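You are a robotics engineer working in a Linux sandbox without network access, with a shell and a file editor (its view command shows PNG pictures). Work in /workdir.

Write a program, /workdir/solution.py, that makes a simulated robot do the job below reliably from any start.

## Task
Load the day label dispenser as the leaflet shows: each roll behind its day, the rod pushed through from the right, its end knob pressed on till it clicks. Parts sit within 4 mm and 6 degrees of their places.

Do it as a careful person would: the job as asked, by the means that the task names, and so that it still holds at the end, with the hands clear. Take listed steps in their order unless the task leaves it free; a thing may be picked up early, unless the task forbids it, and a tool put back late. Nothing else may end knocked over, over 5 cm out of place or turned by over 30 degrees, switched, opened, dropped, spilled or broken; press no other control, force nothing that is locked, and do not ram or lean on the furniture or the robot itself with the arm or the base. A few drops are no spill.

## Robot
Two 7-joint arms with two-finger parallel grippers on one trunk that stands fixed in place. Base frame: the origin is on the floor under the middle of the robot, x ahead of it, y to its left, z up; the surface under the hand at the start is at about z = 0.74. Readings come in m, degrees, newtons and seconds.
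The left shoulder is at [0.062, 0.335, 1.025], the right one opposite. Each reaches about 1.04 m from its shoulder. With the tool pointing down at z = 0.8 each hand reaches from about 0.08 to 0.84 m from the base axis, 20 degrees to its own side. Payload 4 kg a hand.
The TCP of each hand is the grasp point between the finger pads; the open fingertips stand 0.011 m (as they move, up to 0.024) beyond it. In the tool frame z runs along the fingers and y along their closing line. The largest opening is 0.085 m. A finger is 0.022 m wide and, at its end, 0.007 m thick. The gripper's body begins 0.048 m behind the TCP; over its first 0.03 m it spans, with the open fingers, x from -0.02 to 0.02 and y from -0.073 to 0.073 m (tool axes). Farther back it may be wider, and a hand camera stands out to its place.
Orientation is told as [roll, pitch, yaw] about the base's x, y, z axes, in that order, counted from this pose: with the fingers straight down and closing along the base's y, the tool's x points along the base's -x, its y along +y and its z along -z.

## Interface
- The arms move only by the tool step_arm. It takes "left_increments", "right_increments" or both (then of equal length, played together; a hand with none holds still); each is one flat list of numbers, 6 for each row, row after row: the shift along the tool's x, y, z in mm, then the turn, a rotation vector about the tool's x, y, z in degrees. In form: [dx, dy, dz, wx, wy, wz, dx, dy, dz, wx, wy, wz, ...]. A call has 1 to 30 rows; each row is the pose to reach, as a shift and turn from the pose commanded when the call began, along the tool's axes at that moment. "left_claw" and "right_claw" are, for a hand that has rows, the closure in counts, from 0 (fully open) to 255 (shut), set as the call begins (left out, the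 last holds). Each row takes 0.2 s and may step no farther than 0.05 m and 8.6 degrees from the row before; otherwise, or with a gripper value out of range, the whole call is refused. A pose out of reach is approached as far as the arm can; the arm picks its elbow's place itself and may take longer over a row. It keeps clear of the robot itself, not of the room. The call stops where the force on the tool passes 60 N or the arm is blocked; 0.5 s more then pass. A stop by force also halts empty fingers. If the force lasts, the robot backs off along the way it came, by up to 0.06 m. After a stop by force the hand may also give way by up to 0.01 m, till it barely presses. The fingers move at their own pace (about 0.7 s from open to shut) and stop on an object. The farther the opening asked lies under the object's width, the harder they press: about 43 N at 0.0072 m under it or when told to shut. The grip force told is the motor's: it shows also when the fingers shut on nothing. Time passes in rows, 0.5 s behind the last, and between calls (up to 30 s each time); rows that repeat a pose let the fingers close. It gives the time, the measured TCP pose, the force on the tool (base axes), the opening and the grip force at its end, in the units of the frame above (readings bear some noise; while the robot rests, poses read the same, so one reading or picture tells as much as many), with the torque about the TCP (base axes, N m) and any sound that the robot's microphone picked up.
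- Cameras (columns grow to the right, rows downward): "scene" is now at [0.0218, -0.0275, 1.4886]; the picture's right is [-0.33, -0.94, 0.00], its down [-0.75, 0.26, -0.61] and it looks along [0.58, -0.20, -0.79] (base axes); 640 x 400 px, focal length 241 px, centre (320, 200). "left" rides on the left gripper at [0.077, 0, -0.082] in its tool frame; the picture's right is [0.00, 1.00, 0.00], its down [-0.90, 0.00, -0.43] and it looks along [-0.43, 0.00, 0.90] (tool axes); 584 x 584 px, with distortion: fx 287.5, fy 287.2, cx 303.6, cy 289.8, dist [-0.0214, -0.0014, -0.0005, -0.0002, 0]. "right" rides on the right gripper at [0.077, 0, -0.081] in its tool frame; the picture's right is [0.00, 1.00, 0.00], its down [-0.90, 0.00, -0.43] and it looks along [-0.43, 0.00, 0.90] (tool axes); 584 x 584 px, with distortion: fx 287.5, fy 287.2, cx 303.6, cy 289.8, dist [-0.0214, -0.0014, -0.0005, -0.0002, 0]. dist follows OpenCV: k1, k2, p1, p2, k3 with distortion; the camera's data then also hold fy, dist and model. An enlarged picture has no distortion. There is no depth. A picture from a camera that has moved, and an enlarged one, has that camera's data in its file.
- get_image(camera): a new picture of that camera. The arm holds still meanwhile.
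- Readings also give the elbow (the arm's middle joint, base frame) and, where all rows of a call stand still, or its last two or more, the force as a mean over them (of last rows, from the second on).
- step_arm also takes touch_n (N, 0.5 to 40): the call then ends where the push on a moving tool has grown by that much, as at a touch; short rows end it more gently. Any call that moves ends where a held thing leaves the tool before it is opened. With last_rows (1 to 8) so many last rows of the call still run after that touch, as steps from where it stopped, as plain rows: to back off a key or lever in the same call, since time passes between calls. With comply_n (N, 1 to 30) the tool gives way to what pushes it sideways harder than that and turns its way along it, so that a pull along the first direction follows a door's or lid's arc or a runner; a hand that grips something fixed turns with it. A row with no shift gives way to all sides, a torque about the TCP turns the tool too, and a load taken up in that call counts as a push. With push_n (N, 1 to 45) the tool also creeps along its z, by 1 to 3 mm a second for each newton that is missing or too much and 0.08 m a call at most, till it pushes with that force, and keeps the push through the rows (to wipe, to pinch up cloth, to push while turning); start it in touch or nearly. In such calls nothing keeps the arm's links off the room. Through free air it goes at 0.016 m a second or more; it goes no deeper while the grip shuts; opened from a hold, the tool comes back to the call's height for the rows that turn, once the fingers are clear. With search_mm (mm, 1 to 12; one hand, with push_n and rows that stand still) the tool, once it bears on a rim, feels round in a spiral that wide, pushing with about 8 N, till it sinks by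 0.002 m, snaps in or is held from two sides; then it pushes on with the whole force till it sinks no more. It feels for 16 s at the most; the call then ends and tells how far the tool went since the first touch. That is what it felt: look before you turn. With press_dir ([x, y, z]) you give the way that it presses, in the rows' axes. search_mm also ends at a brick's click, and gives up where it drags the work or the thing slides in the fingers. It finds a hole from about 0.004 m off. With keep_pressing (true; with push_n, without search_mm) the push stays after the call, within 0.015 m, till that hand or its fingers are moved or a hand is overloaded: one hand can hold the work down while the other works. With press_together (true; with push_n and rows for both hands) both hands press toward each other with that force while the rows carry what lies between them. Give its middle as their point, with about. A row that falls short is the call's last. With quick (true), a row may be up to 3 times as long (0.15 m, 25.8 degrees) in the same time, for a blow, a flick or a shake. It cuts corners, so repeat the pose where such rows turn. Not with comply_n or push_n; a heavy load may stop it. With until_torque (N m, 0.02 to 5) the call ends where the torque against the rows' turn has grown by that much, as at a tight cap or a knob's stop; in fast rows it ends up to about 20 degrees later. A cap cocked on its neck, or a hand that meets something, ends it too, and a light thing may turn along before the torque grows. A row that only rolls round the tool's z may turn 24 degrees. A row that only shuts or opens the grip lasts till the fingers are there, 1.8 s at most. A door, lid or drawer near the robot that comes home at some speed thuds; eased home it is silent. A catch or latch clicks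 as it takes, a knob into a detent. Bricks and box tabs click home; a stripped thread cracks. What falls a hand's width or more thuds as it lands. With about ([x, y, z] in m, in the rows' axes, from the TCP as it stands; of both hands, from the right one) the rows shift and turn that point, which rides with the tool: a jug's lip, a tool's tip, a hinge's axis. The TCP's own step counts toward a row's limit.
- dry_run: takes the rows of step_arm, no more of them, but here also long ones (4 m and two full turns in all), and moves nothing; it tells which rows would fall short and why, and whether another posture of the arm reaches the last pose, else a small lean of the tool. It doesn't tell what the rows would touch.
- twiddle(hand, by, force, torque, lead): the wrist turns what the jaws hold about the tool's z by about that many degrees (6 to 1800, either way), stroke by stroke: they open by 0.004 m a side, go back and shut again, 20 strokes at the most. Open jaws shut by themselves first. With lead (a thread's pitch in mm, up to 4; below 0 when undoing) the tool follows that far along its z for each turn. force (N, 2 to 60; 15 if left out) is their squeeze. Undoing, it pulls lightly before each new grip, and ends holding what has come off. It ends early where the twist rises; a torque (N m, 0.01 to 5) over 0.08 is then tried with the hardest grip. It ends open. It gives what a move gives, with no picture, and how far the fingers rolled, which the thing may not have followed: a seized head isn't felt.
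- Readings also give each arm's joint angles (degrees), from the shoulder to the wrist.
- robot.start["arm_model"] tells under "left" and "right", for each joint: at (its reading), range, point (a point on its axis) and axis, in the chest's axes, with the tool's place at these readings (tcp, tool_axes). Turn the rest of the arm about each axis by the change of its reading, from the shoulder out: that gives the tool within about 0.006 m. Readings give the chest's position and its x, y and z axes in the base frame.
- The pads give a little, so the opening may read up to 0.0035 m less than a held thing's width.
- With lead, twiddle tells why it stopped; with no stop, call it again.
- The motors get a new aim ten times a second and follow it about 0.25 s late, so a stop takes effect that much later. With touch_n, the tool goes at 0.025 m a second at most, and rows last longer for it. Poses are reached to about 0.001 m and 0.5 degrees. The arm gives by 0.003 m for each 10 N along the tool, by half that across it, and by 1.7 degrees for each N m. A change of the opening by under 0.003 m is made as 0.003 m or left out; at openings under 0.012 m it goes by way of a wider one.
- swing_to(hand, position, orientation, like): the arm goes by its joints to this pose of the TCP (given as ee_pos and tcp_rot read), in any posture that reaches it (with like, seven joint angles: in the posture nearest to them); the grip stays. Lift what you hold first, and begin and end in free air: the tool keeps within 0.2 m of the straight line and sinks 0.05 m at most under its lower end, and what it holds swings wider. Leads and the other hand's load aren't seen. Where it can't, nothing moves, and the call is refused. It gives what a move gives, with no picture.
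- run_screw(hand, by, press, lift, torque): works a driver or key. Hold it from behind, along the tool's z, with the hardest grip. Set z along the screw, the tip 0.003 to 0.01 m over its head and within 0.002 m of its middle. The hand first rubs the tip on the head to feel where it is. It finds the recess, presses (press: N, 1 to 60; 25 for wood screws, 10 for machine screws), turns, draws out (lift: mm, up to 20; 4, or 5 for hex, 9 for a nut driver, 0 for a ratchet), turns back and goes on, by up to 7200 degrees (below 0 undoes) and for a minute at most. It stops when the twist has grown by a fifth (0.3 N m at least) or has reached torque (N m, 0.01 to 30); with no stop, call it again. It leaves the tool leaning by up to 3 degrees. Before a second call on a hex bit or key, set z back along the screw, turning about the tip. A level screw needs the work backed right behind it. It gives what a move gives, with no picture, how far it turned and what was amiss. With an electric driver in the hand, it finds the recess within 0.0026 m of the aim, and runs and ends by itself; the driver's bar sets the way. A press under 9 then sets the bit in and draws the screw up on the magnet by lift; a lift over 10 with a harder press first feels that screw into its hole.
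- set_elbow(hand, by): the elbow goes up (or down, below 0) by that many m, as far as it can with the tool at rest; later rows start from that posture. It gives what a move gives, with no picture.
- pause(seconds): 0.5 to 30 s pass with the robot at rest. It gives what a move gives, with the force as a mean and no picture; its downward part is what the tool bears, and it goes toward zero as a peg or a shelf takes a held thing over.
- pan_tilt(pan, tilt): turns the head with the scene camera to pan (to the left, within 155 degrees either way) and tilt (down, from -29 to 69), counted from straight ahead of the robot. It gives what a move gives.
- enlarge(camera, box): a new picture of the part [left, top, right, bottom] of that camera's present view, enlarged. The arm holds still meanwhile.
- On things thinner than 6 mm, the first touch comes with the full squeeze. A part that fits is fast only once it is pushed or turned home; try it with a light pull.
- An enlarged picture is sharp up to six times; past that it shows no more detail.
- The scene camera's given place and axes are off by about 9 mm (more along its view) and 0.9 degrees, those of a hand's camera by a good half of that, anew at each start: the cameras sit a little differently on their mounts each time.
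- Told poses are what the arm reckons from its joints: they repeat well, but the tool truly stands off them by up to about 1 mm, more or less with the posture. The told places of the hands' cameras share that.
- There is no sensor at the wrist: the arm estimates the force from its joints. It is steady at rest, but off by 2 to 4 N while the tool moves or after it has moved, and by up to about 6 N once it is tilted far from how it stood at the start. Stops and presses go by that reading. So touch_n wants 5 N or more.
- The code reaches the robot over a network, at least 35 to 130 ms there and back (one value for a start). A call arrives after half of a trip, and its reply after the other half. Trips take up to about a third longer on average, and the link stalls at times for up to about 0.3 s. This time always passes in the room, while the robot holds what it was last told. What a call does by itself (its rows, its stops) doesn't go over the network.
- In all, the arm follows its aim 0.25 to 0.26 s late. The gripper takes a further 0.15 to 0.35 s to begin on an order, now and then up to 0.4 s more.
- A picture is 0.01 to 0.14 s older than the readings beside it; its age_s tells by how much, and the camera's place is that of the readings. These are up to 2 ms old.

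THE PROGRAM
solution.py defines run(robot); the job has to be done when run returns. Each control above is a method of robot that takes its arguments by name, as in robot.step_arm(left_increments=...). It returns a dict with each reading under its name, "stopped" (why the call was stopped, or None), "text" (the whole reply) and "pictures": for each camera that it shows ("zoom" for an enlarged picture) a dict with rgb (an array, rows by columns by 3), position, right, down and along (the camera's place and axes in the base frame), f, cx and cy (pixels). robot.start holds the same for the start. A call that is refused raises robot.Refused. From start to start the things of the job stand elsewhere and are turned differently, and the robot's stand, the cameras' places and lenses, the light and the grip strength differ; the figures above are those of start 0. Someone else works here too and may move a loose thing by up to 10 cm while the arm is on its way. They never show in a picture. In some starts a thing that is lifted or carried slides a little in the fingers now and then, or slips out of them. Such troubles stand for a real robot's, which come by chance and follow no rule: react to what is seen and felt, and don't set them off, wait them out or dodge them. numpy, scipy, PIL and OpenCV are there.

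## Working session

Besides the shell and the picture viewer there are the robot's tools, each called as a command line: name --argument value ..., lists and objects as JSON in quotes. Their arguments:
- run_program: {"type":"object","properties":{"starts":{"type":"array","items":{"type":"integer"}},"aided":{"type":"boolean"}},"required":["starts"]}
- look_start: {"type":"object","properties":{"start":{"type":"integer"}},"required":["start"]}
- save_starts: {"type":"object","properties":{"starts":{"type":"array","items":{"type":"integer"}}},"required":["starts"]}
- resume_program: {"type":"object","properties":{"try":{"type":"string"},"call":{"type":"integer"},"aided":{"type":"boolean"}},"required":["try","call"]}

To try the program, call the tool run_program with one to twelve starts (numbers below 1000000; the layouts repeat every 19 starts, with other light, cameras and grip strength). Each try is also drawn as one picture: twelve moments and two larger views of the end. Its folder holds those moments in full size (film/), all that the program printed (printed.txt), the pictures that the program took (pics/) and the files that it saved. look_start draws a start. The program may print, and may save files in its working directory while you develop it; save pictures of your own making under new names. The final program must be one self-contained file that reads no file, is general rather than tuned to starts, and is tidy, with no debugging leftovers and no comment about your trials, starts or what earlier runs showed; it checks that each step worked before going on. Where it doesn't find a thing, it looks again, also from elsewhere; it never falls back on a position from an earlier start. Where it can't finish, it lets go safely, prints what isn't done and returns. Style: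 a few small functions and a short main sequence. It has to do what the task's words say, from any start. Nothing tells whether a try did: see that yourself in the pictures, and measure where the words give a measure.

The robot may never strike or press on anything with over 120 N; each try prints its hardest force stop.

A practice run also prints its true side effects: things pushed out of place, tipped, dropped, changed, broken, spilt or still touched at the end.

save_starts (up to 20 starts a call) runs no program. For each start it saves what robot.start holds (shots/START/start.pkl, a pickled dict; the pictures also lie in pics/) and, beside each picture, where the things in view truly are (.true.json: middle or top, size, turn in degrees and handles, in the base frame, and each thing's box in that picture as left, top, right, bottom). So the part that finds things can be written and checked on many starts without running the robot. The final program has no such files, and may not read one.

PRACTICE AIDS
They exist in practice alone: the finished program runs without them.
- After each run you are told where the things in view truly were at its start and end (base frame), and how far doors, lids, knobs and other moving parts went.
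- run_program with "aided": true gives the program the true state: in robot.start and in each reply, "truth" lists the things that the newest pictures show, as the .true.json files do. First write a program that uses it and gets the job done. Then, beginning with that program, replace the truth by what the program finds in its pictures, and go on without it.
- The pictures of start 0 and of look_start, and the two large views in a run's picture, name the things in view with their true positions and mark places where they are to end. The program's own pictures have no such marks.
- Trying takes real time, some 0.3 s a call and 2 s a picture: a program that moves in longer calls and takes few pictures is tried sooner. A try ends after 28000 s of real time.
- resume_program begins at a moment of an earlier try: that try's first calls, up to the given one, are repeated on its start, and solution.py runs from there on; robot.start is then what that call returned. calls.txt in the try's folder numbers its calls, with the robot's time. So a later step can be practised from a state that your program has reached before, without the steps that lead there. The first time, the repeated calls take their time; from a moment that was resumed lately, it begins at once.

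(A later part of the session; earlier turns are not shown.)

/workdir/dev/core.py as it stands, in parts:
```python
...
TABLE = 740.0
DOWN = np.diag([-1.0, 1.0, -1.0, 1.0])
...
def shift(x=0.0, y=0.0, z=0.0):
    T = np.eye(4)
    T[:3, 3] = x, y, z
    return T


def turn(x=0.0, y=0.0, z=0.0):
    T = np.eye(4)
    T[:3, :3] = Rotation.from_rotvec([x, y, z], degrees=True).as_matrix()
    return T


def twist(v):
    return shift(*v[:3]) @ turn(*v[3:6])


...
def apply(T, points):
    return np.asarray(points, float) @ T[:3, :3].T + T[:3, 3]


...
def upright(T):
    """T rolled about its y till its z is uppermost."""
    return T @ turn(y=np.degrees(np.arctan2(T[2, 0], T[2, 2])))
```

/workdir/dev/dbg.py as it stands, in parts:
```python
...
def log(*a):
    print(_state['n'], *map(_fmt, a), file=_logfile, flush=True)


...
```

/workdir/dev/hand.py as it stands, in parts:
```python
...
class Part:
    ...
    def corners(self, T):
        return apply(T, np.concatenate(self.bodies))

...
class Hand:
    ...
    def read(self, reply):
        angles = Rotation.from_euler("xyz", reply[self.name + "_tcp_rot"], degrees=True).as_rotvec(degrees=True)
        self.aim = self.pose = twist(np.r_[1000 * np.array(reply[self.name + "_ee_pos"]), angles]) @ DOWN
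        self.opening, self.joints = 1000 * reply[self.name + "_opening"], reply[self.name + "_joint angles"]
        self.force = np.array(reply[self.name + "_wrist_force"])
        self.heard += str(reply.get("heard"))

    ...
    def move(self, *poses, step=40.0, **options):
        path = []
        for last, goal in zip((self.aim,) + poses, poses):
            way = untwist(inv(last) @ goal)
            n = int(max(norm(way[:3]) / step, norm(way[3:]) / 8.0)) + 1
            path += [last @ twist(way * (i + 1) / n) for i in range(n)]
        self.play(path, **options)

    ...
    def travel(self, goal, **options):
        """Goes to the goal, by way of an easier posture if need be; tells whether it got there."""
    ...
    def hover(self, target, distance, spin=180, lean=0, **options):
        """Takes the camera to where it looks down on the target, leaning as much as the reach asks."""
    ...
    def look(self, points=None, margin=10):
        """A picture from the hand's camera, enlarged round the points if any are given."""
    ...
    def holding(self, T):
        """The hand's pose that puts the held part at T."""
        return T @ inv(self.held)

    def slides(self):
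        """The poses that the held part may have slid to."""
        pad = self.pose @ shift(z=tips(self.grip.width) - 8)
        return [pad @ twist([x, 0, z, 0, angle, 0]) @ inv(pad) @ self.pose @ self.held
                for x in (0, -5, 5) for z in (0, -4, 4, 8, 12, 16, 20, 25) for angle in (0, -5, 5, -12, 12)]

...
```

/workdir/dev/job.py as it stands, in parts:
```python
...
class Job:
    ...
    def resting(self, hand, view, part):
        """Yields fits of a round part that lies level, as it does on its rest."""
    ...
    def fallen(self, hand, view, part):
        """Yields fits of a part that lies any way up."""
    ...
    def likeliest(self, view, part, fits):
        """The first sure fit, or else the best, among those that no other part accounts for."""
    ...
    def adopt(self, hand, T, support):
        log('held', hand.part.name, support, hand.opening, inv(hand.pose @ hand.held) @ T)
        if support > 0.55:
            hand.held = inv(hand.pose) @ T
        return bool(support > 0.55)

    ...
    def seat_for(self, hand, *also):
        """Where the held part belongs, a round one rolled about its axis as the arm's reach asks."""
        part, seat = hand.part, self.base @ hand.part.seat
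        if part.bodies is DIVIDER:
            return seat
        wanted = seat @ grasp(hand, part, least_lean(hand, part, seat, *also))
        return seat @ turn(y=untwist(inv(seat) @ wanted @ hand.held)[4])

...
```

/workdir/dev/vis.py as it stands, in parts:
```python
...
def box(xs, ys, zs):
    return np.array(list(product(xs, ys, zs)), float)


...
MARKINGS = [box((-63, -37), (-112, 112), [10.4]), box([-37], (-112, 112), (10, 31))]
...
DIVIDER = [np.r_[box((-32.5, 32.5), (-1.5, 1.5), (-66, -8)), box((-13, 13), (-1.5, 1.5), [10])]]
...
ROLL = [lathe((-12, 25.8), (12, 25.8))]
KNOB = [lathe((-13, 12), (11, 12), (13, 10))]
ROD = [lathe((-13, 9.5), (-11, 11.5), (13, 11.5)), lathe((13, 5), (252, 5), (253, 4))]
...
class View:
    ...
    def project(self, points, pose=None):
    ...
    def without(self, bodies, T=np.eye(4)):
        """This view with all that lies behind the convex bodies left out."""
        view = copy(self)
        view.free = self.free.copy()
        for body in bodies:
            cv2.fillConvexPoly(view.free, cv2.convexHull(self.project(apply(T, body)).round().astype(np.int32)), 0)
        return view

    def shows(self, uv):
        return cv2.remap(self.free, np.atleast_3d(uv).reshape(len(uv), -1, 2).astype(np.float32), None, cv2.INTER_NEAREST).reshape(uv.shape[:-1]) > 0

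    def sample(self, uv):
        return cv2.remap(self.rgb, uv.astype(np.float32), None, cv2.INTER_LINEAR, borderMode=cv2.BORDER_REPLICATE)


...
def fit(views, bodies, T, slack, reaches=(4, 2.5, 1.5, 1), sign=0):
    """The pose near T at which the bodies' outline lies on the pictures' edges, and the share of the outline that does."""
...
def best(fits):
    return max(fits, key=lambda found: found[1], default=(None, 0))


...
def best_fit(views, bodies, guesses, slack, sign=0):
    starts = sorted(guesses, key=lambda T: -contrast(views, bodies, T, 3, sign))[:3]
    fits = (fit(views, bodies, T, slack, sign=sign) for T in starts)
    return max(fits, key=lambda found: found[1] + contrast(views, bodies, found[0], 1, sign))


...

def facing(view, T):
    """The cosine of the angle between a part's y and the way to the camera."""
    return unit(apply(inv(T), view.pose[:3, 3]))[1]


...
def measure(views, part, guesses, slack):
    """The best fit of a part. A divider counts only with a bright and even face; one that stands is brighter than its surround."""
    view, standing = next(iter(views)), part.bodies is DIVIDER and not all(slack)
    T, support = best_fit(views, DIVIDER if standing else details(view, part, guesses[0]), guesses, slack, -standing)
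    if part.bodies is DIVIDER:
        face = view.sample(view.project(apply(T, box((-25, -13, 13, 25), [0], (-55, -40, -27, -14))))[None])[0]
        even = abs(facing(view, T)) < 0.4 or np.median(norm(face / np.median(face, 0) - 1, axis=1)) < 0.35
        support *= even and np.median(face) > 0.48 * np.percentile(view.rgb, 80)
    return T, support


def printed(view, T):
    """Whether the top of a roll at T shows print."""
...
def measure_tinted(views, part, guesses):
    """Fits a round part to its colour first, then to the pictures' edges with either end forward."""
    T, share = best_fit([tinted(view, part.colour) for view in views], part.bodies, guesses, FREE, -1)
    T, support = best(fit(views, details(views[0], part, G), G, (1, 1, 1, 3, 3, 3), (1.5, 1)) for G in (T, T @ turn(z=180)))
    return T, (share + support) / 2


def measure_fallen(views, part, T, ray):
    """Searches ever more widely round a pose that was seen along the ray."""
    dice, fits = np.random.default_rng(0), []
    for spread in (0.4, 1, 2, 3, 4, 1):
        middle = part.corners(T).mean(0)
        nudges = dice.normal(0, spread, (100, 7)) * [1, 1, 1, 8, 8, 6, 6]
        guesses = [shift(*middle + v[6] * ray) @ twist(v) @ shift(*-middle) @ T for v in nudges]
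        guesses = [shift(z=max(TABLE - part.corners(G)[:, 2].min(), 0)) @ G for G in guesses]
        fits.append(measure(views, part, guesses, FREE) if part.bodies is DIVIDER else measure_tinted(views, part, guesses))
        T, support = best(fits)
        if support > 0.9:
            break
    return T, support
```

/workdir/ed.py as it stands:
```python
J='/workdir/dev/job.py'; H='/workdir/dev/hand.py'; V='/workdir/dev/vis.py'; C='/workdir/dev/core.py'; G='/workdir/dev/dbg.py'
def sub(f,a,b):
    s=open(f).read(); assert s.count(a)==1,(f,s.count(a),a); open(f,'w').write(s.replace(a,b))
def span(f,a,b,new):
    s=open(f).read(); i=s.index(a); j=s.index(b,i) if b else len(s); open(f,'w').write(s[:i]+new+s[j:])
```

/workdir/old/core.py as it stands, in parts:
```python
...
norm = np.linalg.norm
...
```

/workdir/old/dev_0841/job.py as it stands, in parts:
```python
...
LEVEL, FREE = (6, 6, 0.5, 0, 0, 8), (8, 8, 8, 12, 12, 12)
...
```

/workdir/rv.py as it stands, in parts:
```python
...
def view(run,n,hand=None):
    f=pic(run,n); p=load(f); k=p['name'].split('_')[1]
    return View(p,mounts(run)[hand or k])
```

View /tmp/a.png

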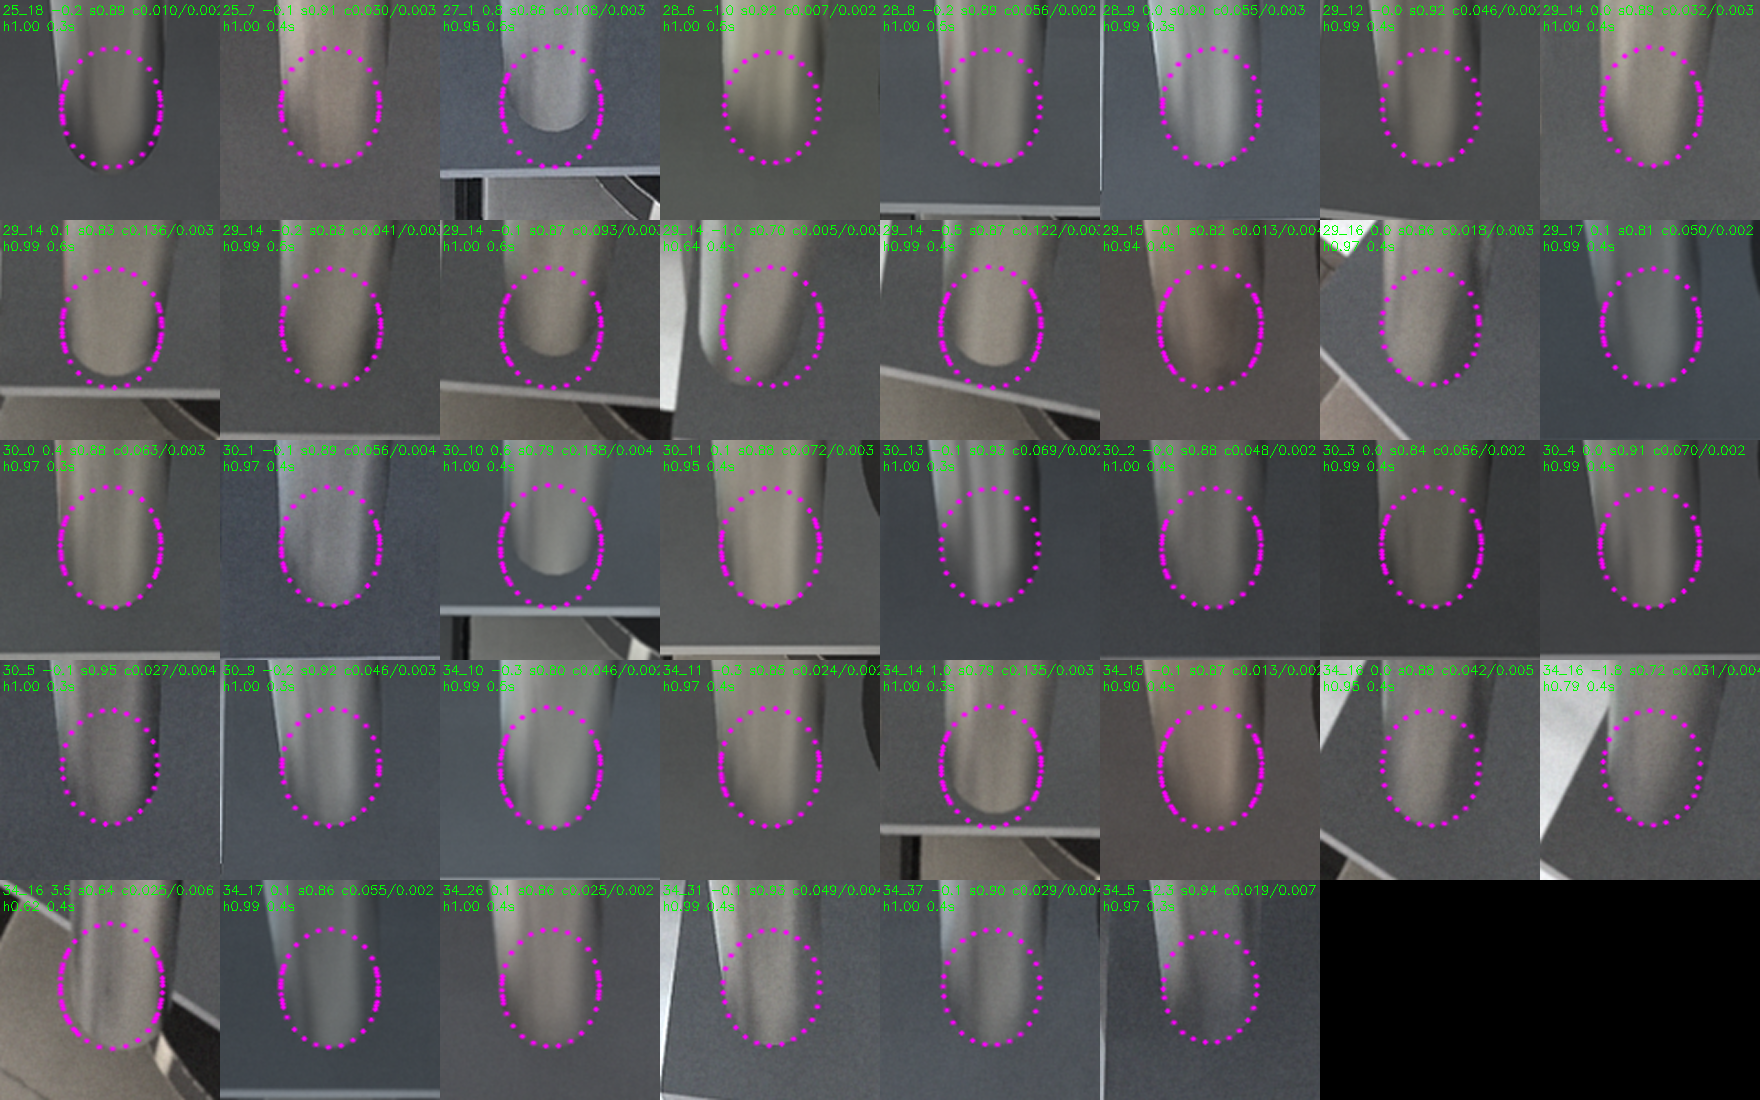

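```bash
cd /workdir; cat > /tmp/e.py <<'EOF'
from ed import *
sub(V,"def facing(view, T):",'''def fit_droop(view, T):
    """The camera sees a held rod from behind: its tip lies at the first sharp change along its back."""
    poses = [T @ turn(x=angle) for angle in np.arange(-10, 7, 0.025)]
    uv = view.project([apply(G, box(np.arange(-1.5, 1.6, 0.25), [252], [4.9])) for G in poses])
    change = norm(gaussian_filter1d(np.log(view.sample(uv).mean(1) + 10), 4, axis=0, order=1), axis=1) * view.shows(uv).all(1)
    first = (change > 0.012).argmax()
    return poses[first + change[first:first + 12].argmax()]


def fit_held_rod(view, tip, T):
    """Finds the head, then the droop from the enlarged tip, and the sideways turn from the shaft."""
    head, _ = best_fit(view, ROD[:1], [T @ shift(0, y, z) for y, z in product(range(-8, 9, 4), repeat=2)], (0.5, 2, 2, 1, 0, 0))
    T = fit_droop(tip, shift(*(head - T)[:3, 3]) @ T)
    T, support = best_fit(view, ROD, [T @ turn(z=yaw) for yaw in (-0.6, 0, 0.6)], (0.5, 1, 1, 0, 0, 1))
    return fit_droop(tip, T), support


def facing(view, T):''')
sub(V,'''    """The best fit of a part. A divider counts only with a bright and even face; one that stands is brighter than its surround."""''',
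'''    """The best fit of a part. A divider counts only with a bright and even face, the rod mostly by its dark head."""''')
sub(V,"""np.percentile(view.rgb, 80)
    return T, support
""","""np.percentile(view.rgb, 80)
    if part.bodies is ROD:
        support = min(support + 0.25, fit(views, ROD[:1], T, (2, 2, 0, 0, 0, 1), (2.5, 1.5), 1)[1])
    return T, support
""")
sub(V,"""        nudges = dice.normal(0, spread, (100, 7)) * [1, 1, 1, 8, 8, 6, 6]
""","""        nudges = dice.normal(0, spread, (100, 7)) * ([1, 1, 1, 3, 0, 0.5, 8] if part.bodies is ROD else [1, 1, 1, 8, 8, 6, 6])
""")
sub(V,"""        guesses = [shift(*middle + v[6] * ray) @ twist(v) @ shift(*-middle) @ T for v in nudges]
""","""        guesses = [shift(*v[6] * ray) @ T @ shift(*middle) @ twist(v) @ shift(*-middle) for v in nudges] if part.bodies is ROD else [shift(*middle + v[6] * ray) @ twist(v) @ shift(*-middle) @ T for v in nudges]
""")
EOF
python - <<'EOF'
s=open('/tmp/e.py').read()
i=s.index('sub(V,"""        nudges')
s=s[:i]+'''
span(V,"def measure_fallen(",None,\'\'\'def measure_fallen(views, part, T, ray):
    """Searches ever more widely round a pose that was seen along the ray."""
    dice, fits = np.random.default_rng(0), []
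    angles = [3, 3, 0.5] if part.bodies is ROD else [8, 8, 6]
    for spread in (0.4, 1, 2, 3, 4, 1):
        middle = part.corners(T).mean(0)
        nudges = dice.normal(0, spread, (100, 7)) * [1, 1, 1, *angles, 6]
        guesses = [shift(*middle + v[6] * ray) @ twist(v) @ shift(*-middle) @ T for v in nudges]
        guesses = [shift(z=max(TABLE - part.corners(G)[:, 2].min(), 0)) @ G for G in guesses]
        fits.append(measure_tinted(views, part, guesses) if part.bodies in (ROLL, KNOB) else measure(views, part, guesses, FREE))
        T, support = best(fits)
        if support > 0.9:
            break
    return T, support
\'\'\'.replace("part.bodies in (ROLL, KNOB)","part.bodies is ROLL or part.bodies is KNOB"))
span(J,"        view = hand.look(part.corners(T), 15)\\n","    def seat_for(",\'\'\'        view = hand.look(part.corners(T), 15)
        if part is self.rod:
            return self.adopt(hand, *fit_held_rod(view, hand.look(apply(T, [[0, 253, 0]]), 40), T))
        return self.adopt(hand, *measure(view, part, hand.slides(), (0.5, 4, 4, 4, 0, 0.5)))

\'\'\')
sub(J,"""        part, T = hand.part, hand.pose @ hand.held
        if part.bodies is DIVIDER:
""","""        if hand.part.bodies is not DIVIDER:
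            hand.held = DOWN @ upright(DOWN @ hand.held)
        part, T = hand.part, hand.pose @ hand.held
        if part.bodies is DIVIDER:
""")
sub(J,"""        seat = self.seat_for(hand, self.base @ rod.seat @ shift(y=-250))
        if not (hand.travel(hand.holding(shift(*self.base[:3, :3] @ [24, -252, 10]) @ seat))
""","""        lane = self.base @ rod.seat @ shift(y=-270)
        if not (hand.travel(hand.holding(shift(*self.base[:3, :3] @ [24, -270, 10]) @ self.seat_for(hand, lane)))
""")
sub(J,"seat = shift(*(T - bush)[:3, 3]) @ seat","seat = shift(*(T - bush)[:3, 3]) @ self.seat_for(hand, lane)")
sub(J,"-415 < y","-430 < y")
sub(J,"""        seat, head = self.seat_for(hand), self.base @ self.rod.seat
""","""        head = self.base @ self.rod.seat
""")
sub(J,"""        if not (hand.travel(hand.holding(shift(*-30 * way) @ seat)) and self.right""","""        outside = hand.holding(shift(*-30 * way) @ self.seat_for(hand))
        if not (hand.travel(outside) and self.right""")
sub(J,"[x, 0, z]) @ seat\\n","[x, 0, z]) @ self.seat_for(hand)\\n")
sub(J,"hand.move(hand.holding(shift(*-30 * way) @ seat), step=5)","hand.move(outside, step=5)")
sub(J,"FREE if part.astray else LEVEL)","LEVEL)")
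sub(J,"if part is self.rod or not (part.astray or part.bodies is DIVIDER):","if not (part.astray or part.bodies is DIVIDER):")
sub(J,""" and wanted is not self.rod:
                T, support = self.likeliest(view, wanted, self.fallen(hand, view.without(MARKINGS, self.base), wanted))
""",""":
                fits = self.resting(hand, beside, wanted) if wanted is self.rod else self.fallen(hand, view.without(MARKINGS, self.base), wanted)
                T, support = self.likeliest(view, wanted, fits)
""")
sub(J,"for height in [height, 11.5] if part is self.rod and part.astray else [height]:","for height in [height, 11.5] if part is self.rod else [height]:")
sub(J,"hand.hover(middle + [0, aside, 0], 190)","hand.hover(middle + [0.5 * aside, aside, 0], 190)")
'''
open('/tmp/e.py','w').write(s)
EOF
python /tmp/e.py; grep -n "def resting" -A16 dev/job.py; grep -n "def seek(" -A24 dev/job.py
```

```text
188:    def resting(self, hand, view, part):
189-        """Yields fits of a round part that lies level, as it does on its rest."""
190-        width, height, yaws = ((24, 27, range(0, 360, 2)) if part is self.rod else (24, 20, range(0, 360, 15)) if part is self.knob else
191-                               (48, 33.5, range(-90, 90, 15)))
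192-        for height in [height, 11.5] if part is self.rod else [height]:
193-            for spot in find_patches(likeness(plan(view, height), part.colour), width):
194-                spot = spot @ shift(z=height)
195-                T, _ = best_fit(view, part.bodies, [spot @ turn(z=yaw) for yaw in yaws], LEVEL)
196-                close = hand.survey(np.r_[part.corners(T), part.corners(spot)])
197-                if part is self.rod:
198-                    guesses = [T @ shift(x, y) @ turn(z=yaw) for x in (-3, 0, 3) for y in (-4, 0, 4) for yaw in np.arange(-3, 3.1, 0.5)]
199-                else:
200-                    guesses = [T] + [spot @ shift(x, y) @ turn(z=yaw) for x, y in product(range(-12, 13, 4), repeat=2) for yaw in yaws]
201-                yield measure(close, part, [best_fit(close, part.bodies, guesses, LEVEL)[0]], LEVEL)
202-
203-    def fallen(self, hand, view, part):
204-        """Yields fits of a part that lies any way up."""
237:    def seek(self, wanted):
238-        """Looks about until it knows where the wanted part is, and notes the others of its kind on the way."""
239-        usual = forward(self.base) @ shift(*wanted.near)
240-        for tried, (hand, view) in enumerate(self.overlook(usual if wanted.seen is None else wanted.seen)):
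241-            missing = [part for part in self.waiting if part.bodies is wanted.bodies and part.pose is None]
242-            beside = view.without(DISPENSER, self.base)
243-            if wanted.bodies is DIVIDER:
244-                self.spot_dividers(hand, beside, sorted(missing, key=lambda part: part.astray))
245-            for part in missing:
246-                if not (part.astray or part.bodies is DIVIDER):
247-                    T, support = self.likeliest(view, part, self.resting(hand, beside, part))
248-                    part.pose = upright(T) if support > 0.78 else None
249-            if wanted.pose is None and (wanted.astray or tried > 3):
250-                fits = self.resting(hand, beside, wanted) if wanted is self.rod else self.fallen(hand, view.without(MARKINGS, self.base), wanted)
251-                T, support = self.likeliest(view, wanted, fits)
252-                if support > 0.6:
253-                    T, support = self.study(hand, wanted, T)
254-                    log('study', wanted.name, support, T)
255-                    wanted.pose, wanted.astray = T if support > 0.68 else None, True
256-            if wanted.pose is not None:
257-                self.rests.update({part: apply(part.pose, part.rest) for part in missing if part.pose is not None and not part.astray})
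258-                return
259-        raise Unfinished(f"the {wanted.name} is nowhere to be seen")
260-
261-    # ------------------------------------------------------------ taking them up
```

```bash
cd /workdir && cat mk.sh && wc -l dev/*.py && cat dev/core.py
```

```text
cd /workdir; cat dev/core.py dev/vis.py dev/hand.py dev/job.py dev/dbg.py $1 > solution.py; python -m py_compile solution.py && wc -l solution.py
   80 dev/core.py
   89 dev/dbg.py
   45 dev/drop.py
  272 dev/hand.py
  578 dev/job.py
  150 dev/job0.py
   23 dev/t.py
  400 dev/vis.py
 1637 total
"""Loads the day label dispenser: dividers, rolls, rod, end knob.

Lengths are in mm, angles in degrees, poses are 4 x 4 matrices. The dispenser's frame lies on the table under the middle
of the rod, with x away from the day strip and y toward Monday. Every round part has its axis along its own y.
"""
from contextlib import suppress
from copy import copy
from dataclasses import dataclass, replace
from itertools import product

import cv2
import numpy as np
from numpy.linalg import inv, norm
from scipy.ndimage import gaussian_filter1d, map_coordinates
from scipy.optimize import least_squares
from scipy.spatial import ConvexHull
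from scipy.spatial.transform import Rotation

TABLE = 740.0
DOWN = np.diag([-1.0, 1.0, -1.0, 1.0])
LEVEL, FREE = (6, 6, 0.5, 0, 0, 8), (8, 8, 8, 12, 12, 12)


class Unfinished(Exception):
    """The job can't go on."""


class Slipped(Exception):
    """A part has left the fingers."""


# ---------------------------------------------------------------- poses

def shift(x=0.0, y=0.0, z=0.0):
    T = np.eye(4)
    T[:3, 3] = x, y, z
    return T


def turn(x=0.0, y=0.0, z=0.0):
    T = np.eye(4)
    T[:3, :3] = Rotation.from_rotvec([x, y, z], degrees=True).as_matrix()
    return T


def twist(v):
    return shift(*v[:3]) @ turn(*v[3:6])


def untwist(T):
    return np.r_[T[:3, 3], Rotation.from_matrix(T[:3, :3]).as_rotvec(degrees=True)]


def apply(T, points):
    return np.asarray(points, float) @ T[:3, :3].T + T[:3, 3]


def heading(T):
    return np.degrees(np.arctan2(-T[0, 1], T[1, 1]))


def apart(A, B):
    return norm(A[:3, 3] - B[:3, 3])


def unit(v):
    return v / norm(v)


def between(a, b):
    return np.degrees(np.arccos(np.clip(unit(a) @ unit(b), -1, 1)))


def forward(T):
    return T if abs(heading(T)) < 90 else T @ turn(z=180)


def upright(T):
    """T rolled about its y till its z is uppermost."""
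    return T @ turn(y=np.degrees(np.arctan2(T[2, 0], T[2, 2])))
```

```bash
cd /workdir && cat dev/vis.py
```

```text
# ---------------------------------------------------------------- shapes

def box(xs, ys, zs):
    return np.array(list(product(xs, ys, zs)), float)


def lathe(*rings):
    """A body that is round about y, from the (y, radius) of its rings."""
    return np.array([[r * np.cos(a), y, r * np.sin(a)] for y, r in rings for a in np.arange(24) * np.pi / 12])


def bay(i):
    return (3 - i) * 31.0


def tips(width):
    """How far the fingertips stand beyond the TCP."""
    return np.interp(width, [0, 25, 52, 69, 85], [24.2, 23.9, 20.8, 16.6, 11])


def gripper(width):
    """The fingers and the body as convex pieces in the tool's frame."""
    tip, y = tips(width), width / 2
    joint = box((-15, 15), (y + 1, y + 20), [tip - 40])
    side = [np.r_[joint, box((-12, 12), (y - 1, y + 9), [tip + 1])], np.r_[joint, box((-21, 21), (12, 76), [-75])]]
    return side + [body * [1, -1, 1] for body in side] + [box((-38, 38), (-45, 45), (-78, -68))]


def overlap(points, hulls):
    """How deep the points reach into any of the convex hulls."""
    return max(-(points @ hull.equations[:, :3].T + hull.equations[:, 3]).max(1).min() for hull in hulls)


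def filled(bodies):
    return np.concatenate([(body[:, None] * t + body * (1 - t)).reshape(-1, 3) for body in bodies for t in (0.25, 0.5)])


def has_room(T, grip, hulls):
    """Whether the gripper with its camera is clear of the hulls on its way to T, and when it shuts there."""
    ways = [(grip.width, 0)] + [(grip.gape, back) for back in (0, 15, 30, 50)]
    return all(overlap(apply(T @ shift(z=-back), filled(gripper(width) + [CAMERA])), hulls) < 1.1 for width, back in ways)


DAYS = {"Monday": (220, 1.1), "Tuesday": (48, 1.35), "Wednesday": (1, 1.15), "Thursday": (21, 0.62),
        "Friday": (133, 0.85), "Saturday": (25, 1.35), "Sunday": None}
CAMERA = box((50, 100), (-24, 24), (-110, -70))
STRIP = [box((-60.6, -41.4), (bay(i) - 13.9, bay(i) + 13.9), [10.4]) for i in range(7)]
STRIP_CORNERS = box((-63, -39), (-112, 112), [10.4])
TUB = box((-38, 38), (-113, 113), (10, 33))
DISPENSER = [box((-67, 46), (-115, 115), (0, 12)), box((-39, 39), (-115, 115), (0, 60))]
MARKINGS = [box((-63, -37), (-112, 112), [10.4]), box([-37], (-112, 112), (10, 31))]
MARKINGS += [lathe((y - 3, 14), (y + 3, 14)) + [0, 0, 38] for y in (-110, 110)]
CASE = [box((-65, 44), (-113, 113), (0, 10))] + [body * [side, side, 1] for side in (-1, 1) for body in
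                                                 (box((28, 37), (-113, 113), (0, 31.5)), box((-37, 37), (107, 113), (0, 56)))]
TABLE_TOP = box((0, 1500), (-1000, 1000), (TABLE - 100, TABLE - 2))
DIVIDER = [np.r_[box((-32.5, 32.5), (-1.5, 1.5), (-66, -8)), box((-13, 13), (-1.5, 1.5), [10])]]
DIVIDER_EDGE = [np.r_[box([32.5], (-1.5, 1.5), (-66, -8)), box([19], (-1.5, 1.5), [4.5])]]
HOLE = np.array([0, 0, -38.0])
ROLL = [lathe((-12, 25.8), (12, 25.8))]
KNOB = [lathe((-13, 12), (11, 12), (13, 10))]
ROD = [lathe((-13, 9.5), (-11, 11.5), (13, 11.5)), lathe((13, 5), (252, 5), (253, 4))]
BUSH = [lathe((0, 12))]
STAND = box((-39, 39), (-25, 25), (-74, -52))
RACK = box((-33, 33), (-32, 32), (-33.5, -19))
ROD_REST = box((-18, 18), (20, 227), (-27, -12))
KNOB_REST = box((-16, 16), (-20, 20), (-20, -10))


# ---------------------------------------------------------------- pictures

class View:
    def __init__(self, picture, mount=np.eye(4)):
        self.told = shift(*1000 * picture["position"])
        axes = np.stack([picture["right"], picture["down"], picture["along"]], 1)
        self.told[:3, :3] = Rotation.from_matrix(axes).as_matrix()
        self.pose = self.told @ mount
        self.f = np.array([picture["f"], picture.get("fy", picture["f"])])
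        self.centre = np.array([picture["cx"], picture["cy"]]) - 0.5
        self.dist = np.array(picture.get("dist", np.zeros(5)), float)
        self.rgb = picture["rgb"].astype(np.float32)
        self.size = np.array(self.rgb.shape[1::-1])
        self.free = np.ones(self.rgb.shape[:2], np.uint8)

    def __iter__(self):
        """One view may stand where several are taken."""
        yield self

    def project(self, points, pose=None):
        q = apply(inv(self.pose if pose is None else pose), points)
        x, y = np.moveaxis(np.clip(q[..., :2] / np.maximum(q[..., 2:], 1.0), -2.5, 2.5), -1, 0)
        k1, k2, p1, p2, _ = self.dist
        r = x * x + y * y
        s = 1 + r * (k1 + r * k2)
        bent = [x * s + 2 * p1 * x * y + p2 * (r + 2 * x * x), y * s + p1 * (r + 2 * y * y) + 2 * p2 * x * y]
        return self.centre + self.f * np.stack(bent, -1)

    def without(self, bodies, T=np.eye(4)):
        """This view with all that lies behind the convex bodies left out."""
        view = copy(self)
        view.free = self.free.copy()
        for body in bodies:
            cv2.fillConvexPoly(view.free, cv2.convexHull(self.project(apply(T, body)).round().astype(np.int32)), 0)
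        return view

    def shows(self, uv):
        return cv2.remap(self.free, np.atleast_3d(uv).reshape(len(uv), -1, 2).astype(np.float32), None, cv2.INTER_NEAREST).reshape(uv.shape[:-1]) > 0

    def sample(self, uv):
        return cv2.remap(self.rgb, uv.astype(np.float32), None, cv2.INTER_LINEAR, borderMode=cv2.BORDER_REPLICATE)


def outline(view, body, T):
    """Points round a convex body's silhouette, with the outward normals that it has there in the picture."""
    uv = view.project(apply(T, body))
    a = cv2.convexHull(uv.astype(np.float32), returnPoints=False)[:, 0]
    b = np.roll(a, -1)
    length = norm(uv[b] - uv[a], axis=1)
    counts = np.where(length > 8, np.maximum(length * np.ptp(body, axis=0).max() ** 0.5 * 8 / length.sum(), 3), 1).astype(int)
    side = np.repeat(np.arange(len(a)), counts)
    t = np.concatenate([(np.arange(n) + 1) / (n + 1) for n in counts])[:, None]
    normal = (uv[b] - uv[a])[:, ::-1] * [1, -1] / (length[:, None] + 1e-9)
    return body[a[side]] * (1 - t) + body[b[side]] * t, normal[side]


def match(view, bodies, T, reach, sign):
    """For each point of the outline the nearest strong edge within reach; sign is 1 for bodies darker than their surround."""
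    points, normal = (np.concatenate(part) for part in zip(*(outline(view, body, T) for body in bodies)))
    uv = view.project(apply(T, points))
    seen = view.shows(uv)
    points, uv, normal = points[seen], uv[seen], normal[seen]
    scale = view.f[0] / np.maximum(apply(inv(view.pose) @ T, points)[:, 2], 20)
    if not len(points):
        return points, uv, normal, scale, scale
    span = np.maximum(reach * scale, 1.5)
    steps = np.arange(-np.ceil(span.max()) - 3, np.ceil(span.max()) + 3.1, 0.5)
    line = uv[:, None] + steps[:, None] * normal[:, None]
    profile = sum(view.sample(line + k * normal[:, None, ::-1] * [1, -1]) for k in (-1.5, 0, 1.5)) / 3
    slope = 2 * gaussian_filter1d(profile, 1.6, axis=1, order=1) / (profile.mean((1, 2), keepdims=True) + 20)
    strength = (slope * sign).max(2) if sign else norm(slope, axis=2)
    crest = (strength >= np.roll(strength, 1, 1)) & (strength > np.roll(strength, -1, 1)) & (np.abs(steps) <= span[:, None])
    merit = crest * np.clip(strength - 0.015, 0, 0.25) ** 0.5 * np.exp(-(steps / span[:, None]) ** 2)
    k = merit.argmax(1).clip(1, len(steps) - 2)
    a, b, c = (strength[np.arange(len(k)), k + d] for d in (-1, 0, 1))
    offset = steps[k] + 0.25 * np.clip((a - c) / (a - 2 * b + c - 1e-9), -2, 2)
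    return points, uv + offset[:, None] * normal, normal, scale, merit.max(1)


def fit(views, bodies, T, slack, reaches=(4, 2.5, 1.5, 1), sign=0):
    """The pose near T at which the bodies' outline lies on the pictures' edges, and the share of the outline that does."""
    slack = np.r_[slack, 0.3]
    free, start, v = np.flatnonzero(slack), T, np.zeros(7)

    def misses(view, points, uv, normal, scale, merit):
        pixels = ((view.project(apply(start @ twist(v), points)) - uv) * normal).sum(1) + v[6]
        return np.where(merit > 0, pixels / np.maximum(scale, 1.5), 99)

    def cost(values):
        v[free] = values
        e = np.concatenate([misses(*edge) for edge in edges]) / (0.25 * reach)
        return np.r_[np.sign(e) * np.sqrt(np.log1p(e * e)), values / slack[free]]

    for reach in reaches:
        edges = [(view, *match(view, bodies, T, reach, sign)) for view in views]
        v[free] = least_squares(cost, v[free], method="lm", xtol=1e-3, ftol=1e-5).x
        T = start @ twist(v)
    miss = np.concatenate([misses(*edge) for edge in edges])
    return T, (np.abs(miss) < 0.5).sum() / max(len(miss), 25)


def best(fits):
    return max(fits, key=lambda found: found[1], default=(None, 0))


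def contrast(views, bodies, T, reach, sign):
    merit = np.concatenate([match(view, bodies, T, reach, sign)[4] for view in views])
    return merit.sum() / max(len(merit), 25)


def best_fit(views, bodies, guesses, slack, sign=0):
    starts = sorted(guesses, key=lambda T: -contrast(views, bodies, T, 3, sign))[:3]
    fits = (fit(views, bodies, T, slack, sign=sign) for T in starts)
    return max(fits, key=lambda found: found[1] + contrast(views, bodies, found[0], 1, sign))


GRID = np.stack(np.meshgrid(np.arange(200.0, 1000, 2.5), np.arange(-720.0, 720, 2.5), indexing="ij"), -1)


def white(pixels):
    grey = pixels.mean(1)
    return np.median(pixels[grey >= np.median(grey)], 0)


def plan(view, height):
    """The picture of the table top laid flat at that height, in colours relative to the table's."""
    uv = view.project(np.dstack([GRID, np.full(GRID.shape[:2], TABLE + height)]))
    rgb, seen = view.sample(uv), view.shows(uv)
    rgb /= white(rgb[seen])
    soft = cv2.blur(rgb, (5, 5))
    bare = seen & (np.ptp(soft, axis=2) < 0.07 * soft.mean(2)) & (soft.mean(2) > 0.7)
    patches = cv2.findContours(bare.astype(np.uint8), cv2.RETR_EXTERNAL, cv2.CHAIN_APPROX_SIMPLE)[0]
    top = np.zeros(seen.shape, np.uint8)
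    for contour in sorted(patches, key=cv2.contourArea)[-1:]:
        cv2.fillConvexPoly(top, cv2.convexHull(contour), 1)
    return np.where((seen & (top > 0))[..., None], rgb, 1.0).astype(np.float32)


def likeness(rgb, colour):
    """How much each pixel has the colour, given as hue and brightness; None stands for black."""
    hue, sat, val = np.moveaxis(cv2.cvtColor(rgb, cv2.COLOR_RGB2HSV), -1, 0)
    if colour is None:
        return np.clip((0.55 - val) / 0.2, 0, 1) * np.clip((0.4 - sat) / 0.15, 0, 1)
    off = (hue - colour[0] + 180) % 360 - 180
    return np.exp(-(off / 14) ** 2 - (np.log((val + 0.01) / colour[1]) / 0.55) ** 2) * np.clip((sat - 0.25) / 0.2, 0, 1)


def tinted(view, colour):
    """The view with each pixel as bright as it is like the colour, and with print filled in."""
    like = likeness(view.rgb / white(view.rgb[view.free > 0]), colour)
    view = copy(view)
    view.rgb = np.dstack([200 * cv2.morphologyEx(np.minimum(like, 0.4), cv2.MORPH_CLOSE, np.ones((15, 15)))] * 3)
    return view


def peaks(maps, spots, yaws, count, gap=5):
    """The poses at which each spot lies highest on its map."""
    top, top_yaw = np.full(GRID.shape[:2], -9.0), np.zeros(GRID.shape[:2])
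    for yaw in yaws:
        total = sum(cv2.warpAffine(image, np.array([[1, 0, -y], [0, 1, -x]]), image.shape[::-1])
                    for image, (x, y, _) in zip(maps, apply(turn(z=yaw), spots) / 2.5))
        top_yaw[total > top] = yaw
        top = np.maximum(top, total)
    found, highest = [], top.max()
    while len(found) < count and top.max() > 0.3 * highest:
        i, j = np.unravel_index(top.argmax(), top.shape)
        found.append(shift(*GRID[i, j], TABLE) @ turn(z=top_yaw[i, j]))
        cv2.circle(top, (int(j), int(i)), gap, -9, -1)
    return found


def fit_strip(view, T, slack=(5, 5, 1, 0, 0, 3)):
    view = view.without([TUB], T)
    guesses = sorted((T @ shift(x, y) for x in range(-9, 10, 3) for y in (-4, 0, 4)), key=lambda G: -contrast(view, STRIP, G, 3, 1))
    return best(fit(view, STRIP, G, slack, (5, 3, 2, 1), 1) for G in guesses[:3])


def find_dispenser(view, slack=(10, 10, 5, 1, 1, 5)):
    rgb = plan(view, 10)
    maps = [cv2.blur(likeness(rgb, colour), (11, 11)) for colour in DAYS.values()]
    return best(fit_strip(view, T @ shift(51), slack) for T in peaks(maps, [[0, bay(i), 0] for i in range(7)], range(0, 360, 3), 4))


def find_patches(like, width):
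    """The places of that width that stand higher on the map than all around them."""
    n = round(width / 2.5)
    like = cv2.GaussianBlur(like, (0, 0), n / 4)
    return peaks([like - cv2.dilate(like, cv2.circle(np.zeros((2 * n + 1, 2 * n + 1), np.uint8), (n, n), n, 1))], [[0, 0, 0]], [0], 6, n)


def cover(like, eye, body, poses):
    """For each pose, how much higher the map of the table lies just inside the body's shadow than just outside."""
    rays = body @ poses[:, :3, :3].transpose(0, 2, 1) + poses[:, None, :3, 3] - eye
    cast = (eye[:2] + rays[..., :2] * (TABLE - eye[2]) / rays[..., 2:] - GRID[0, 0]) / 2.5
    rim = np.take_along_axis(cast, (cast @ lathe((0, 1)).T[::2]).argmax(1)[..., None], 1)
    side = np.roll(rim, -1, 1) - rim
    length = norm(side, axis=2) + 1e-6
    out = 1.5 * side[..., ::-1] * [1, -1] / length[..., None]
    step = sum(-sign * map_coordinates(like, (rim + t * side + sign * out).T, order=1).T for t in (0.17, 0.5, 0.83) for sign in (-1, 1))
    return (step * length).sum(1) / (length.sum(1) + 20)


def tumble(like, eye, spot, body, mark):
    """Likely poses of a body that may lie any way up, with its mark on the ray from the eye to the spot."""
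    dice = np.random.default_rng(0)
    poses = np.tile(np.eye(4), (4000, 1, 1))
    poses[:, :3, :3] = turns = Rotation.random(4000, dice).as_matrix()
    heights = dice.uniform(-60, 60, 4000).clip(0) - ((body - mark) @ turns[:, 2].T).min(0)
    poses[:, :3, 3] = spot + (eye - spot) * heights[:, None] / (eye[2] - TABLE) - turns @ mark
    poses = poses[cover(like, eye, body, poses).argsort()[-30:]]
    for size in (1, 0.7, 0.4):
        nudges = np.array([twist(v) for v in dice.normal(0, size, (60, 6)) * [3, 3, 3, 7, 7, 7]] + [np.eye(4)])
        tried = poses[:, None] @ shift(*mark) @ nudges @ shift(*-mark)
        scores = cover(like, eye, body, tried.reshape(-1, 4, 4)).reshape(30, -1)
        poses = tried[np.arange(30), scores.argmax(1)]
    return poses[scores.max(1).argsort()[:-13:-1]]


def find_strays(view, part):
    """Yields likely poses for each place that looks like the part; a divider shows by the dark hole in its bright face."""
    rgb, eye = plan(view, 0), view.pose[:3, 3]
    if part.bodies is DIVIDER:
        for T in find_patches(-rgb.min(2), 15):
            face = np.median(rgb[np.abs(norm(GRID - T[:2, 3], axis=2) - 15) < 2], 0)
            yield tumble(np.exp(-(norm(rgb / face - 1, axis=2) / 0.25) ** 2), eye, T[:3, 3], DIVIDER[0], HOLE)
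    else:
        like = likeness(rgb, part.colour)
        for T in find_patches(like, 1.1 * part.width):
            yield tumble(like, eye, T[:3, 3], part.bodies[0], np.zeros(3))


def find_stand(view):
    dark = likeness(plan(view, 8), None)
    bar = cv2.blur(dark, (25, 25)) - cv2.blur(dark, (51, 51))
    return peaks([bar] * 7, [[0, y, 0] for y in range(-105, 106, 35)], range(-90, 90, 3), 1)


def colour_at(view, T):
    """The day's colour that prevails on the roll at T."""
    near = norm(GRID - T[:2, 3], axis=2) < 20
    rgb = plan(view, T[2, 3] - TABLE + 12)[near][None]
    return max(DAYS.values(), key=lambda colour: likeness(rgb, colour).sum())


def fit_held_divider(view, T):
    """The camera sees a held divider edge-on: its sides, and its outermost corner against the dark dispenser."""
    T, support = fit(view, DIVIDER_EDGE, T, (0, 1, 0, 0.5, 0, 0), sign=-1)
    corner = -66 if apply(inv(T), view.pose[:3, 3])[0] > 32.5 else -8
    slides = np.arange(-15, 15, 0.1)
    level = view.sample(view.project(apply(T, box(32.3 + slides, [0], [corner])))[None])[0].mean(1)
    return T @ shift(slides[gaussian_filter1d(level, 2, order=1).argmin()]), support


def fit_droop(view, T):
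    """The camera sees a held rod from behind: its tip lies at the first sharp change along its back."""
    poses = [T @ turn(x=angle) for angle in np.arange(-10, 7, 0.025)]
    uv = view.project([apply(G, box(np.arange(-1.5, 1.6, 0.25), [252], [4.9])) for G in poses])
    change = norm(gaussian_filter1d(np.log(view.sample(uv).mean(1) + 10), 4, axis=0, order=1), axis=1) * view.shows(uv).all(1)
    first = (change > 0.012).argmax()
    return poses[first + change[first:first + 12].argmax()]


def fit_held_rod(view, tip, T):
    """Finds the head, then the droop from the enlarged tip, and the sideways turn from the shaft."""
    head, _ = best_fit(view, ROD[:1], [T @ shift(0, y, z) for y, z in product(range(-8, 9, 4), repeat=2)], (0.5, 2, 2, 1, 0, 0))
    T = fit_droop(tip, shift(*(head - T)[:3, 3]) @ T)
    T, support = best_fit(view, ROD, [T @ turn(z=yaw) for yaw in (-0.6, 0, 0.6)], (0.5, 1, 1, 0, 0, 1))
    return fit_droop(tip, T), support


def facing(view, T):
    """The cosine of the angle between a part's y and the way to the camera."""
    return unit(apply(inv(T), view.pose[:3, 3]))[1]


def details(view, part, T):
    """A part's bodies with the rims of the face that it turns to the camera."""
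    cosine = facing(view, T)
    if part.bodies is ROLL and abs(cosine) > 0.2:
        return ROLL + [lathe((12 * np.sign(cosine), radius)) for radius in (25.8, 14)]
    if part.bodies is KNOB and abs(cosine) > 0.2:
        return KNOB + ([lathe((11, 12)), lathe((13, 10))] if cosine > 0 else [lathe((-13, 12)), lathe((-13, 5.3))])
    if part.bodies is DIVIDER and abs(cosine) > 0.4:
        return DIVIDER + [lathe((1.5 * np.sign(cosine), 6.5)) + HOLE]
    return part.bodies


def measure(views, part, guesses, slack):
    """The best fit of a part. A divider counts only with a bright and even face, the rod mostly by its dark head."""
    view, standing = next(iter(views)), part.bodies is DIVIDER and not all(slack)
    T, support = best_fit(views, DIVIDER if standing else details(view, part, guesses[0]), guesses, slack, -standing)
    if part.bodies is DIVIDER:
        face = view.sample(view.project(apply(T, box((-25, -13, 13, 25), [0], (-55, -40, -27, -14))))[None])[0]
        even = abs(facing(view, T)) < 0.4 or np.median(norm(face / np.median(face, 0) - 1, axis=1)) < 0.35
        support *= even and np.median(face) > 0.48 * np.percentile(view.rgb, 80)
    if part.bodies is ROD:
        support = min(support + 0.25, fit(views, ROD[:1], T, (2, 2, 0, 0, 0, 1), (2.5, 1.5), 1)[1])
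    return T, support


def printed(view, T):
    """Whether the top of a roll at T shows print."""
    arc = np.radians(np.arange(-45, 45, 2.0))
    lines = np.array([[[25.8 * np.sin(a), y, 25.8 * np.cos(a)] for a in arc] for y in (-2, 0, 2)])
    rgb = view.sample(view.project(apply(T, lines)))
    steps = np.abs(rgb[:, 2:] - rgb[:, :-2]).max(2)
    return np.percentile(steps, 92) > 0.5 * rgb.mean()


def measure_tinted(views, part, guesses):
    """Fits a round part to its colour first, then to the pictures' edges with either end forward."""
    T, share = best_fit([tinted(view, part.colour) for view in views], part.bodies, guesses, FREE, -1)
    T, support = best(fit(views, details(views[0], part, G), G, (1, 1, 1, 3, 3, 3), (1.5, 1)) for G in (T, T @ turn(z=180)))
    return T, (share + support) / 2


def measure_fallen(views, part, T, ray):
    """Searches ever more widely round a pose that was seen along the ray."""
    dice, fits = np.random.default_rng(0), []
    angles = [3, 3, 0.5] if part.bodies is ROD else [8, 8, 6]
    for spread in (0.4, 1, 2, 3, 4, 1):
        middle = part.corners(T).mean(0)
        nudges = dice.normal(0, spread, (100, 7)) * [1, 1, 1, *angles, 6]
        guesses = [shift(*middle + v[6] * ray) @ twist(v) @ shift(*-middle) @ T for v in nudges]
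        guesses = [shift(z=max(TABLE - part.corners(G)[:, 2].min(), 0)) @ G for G in guesses]
        fits.append(measure_tinted(views, part, guesses) if part.bodies is ROLL or part.bodies is KNOB else measure(views, part, guesses, FREE))
        T, support = best(fits)
        if support > 0.9:
            break
    return T, support
```

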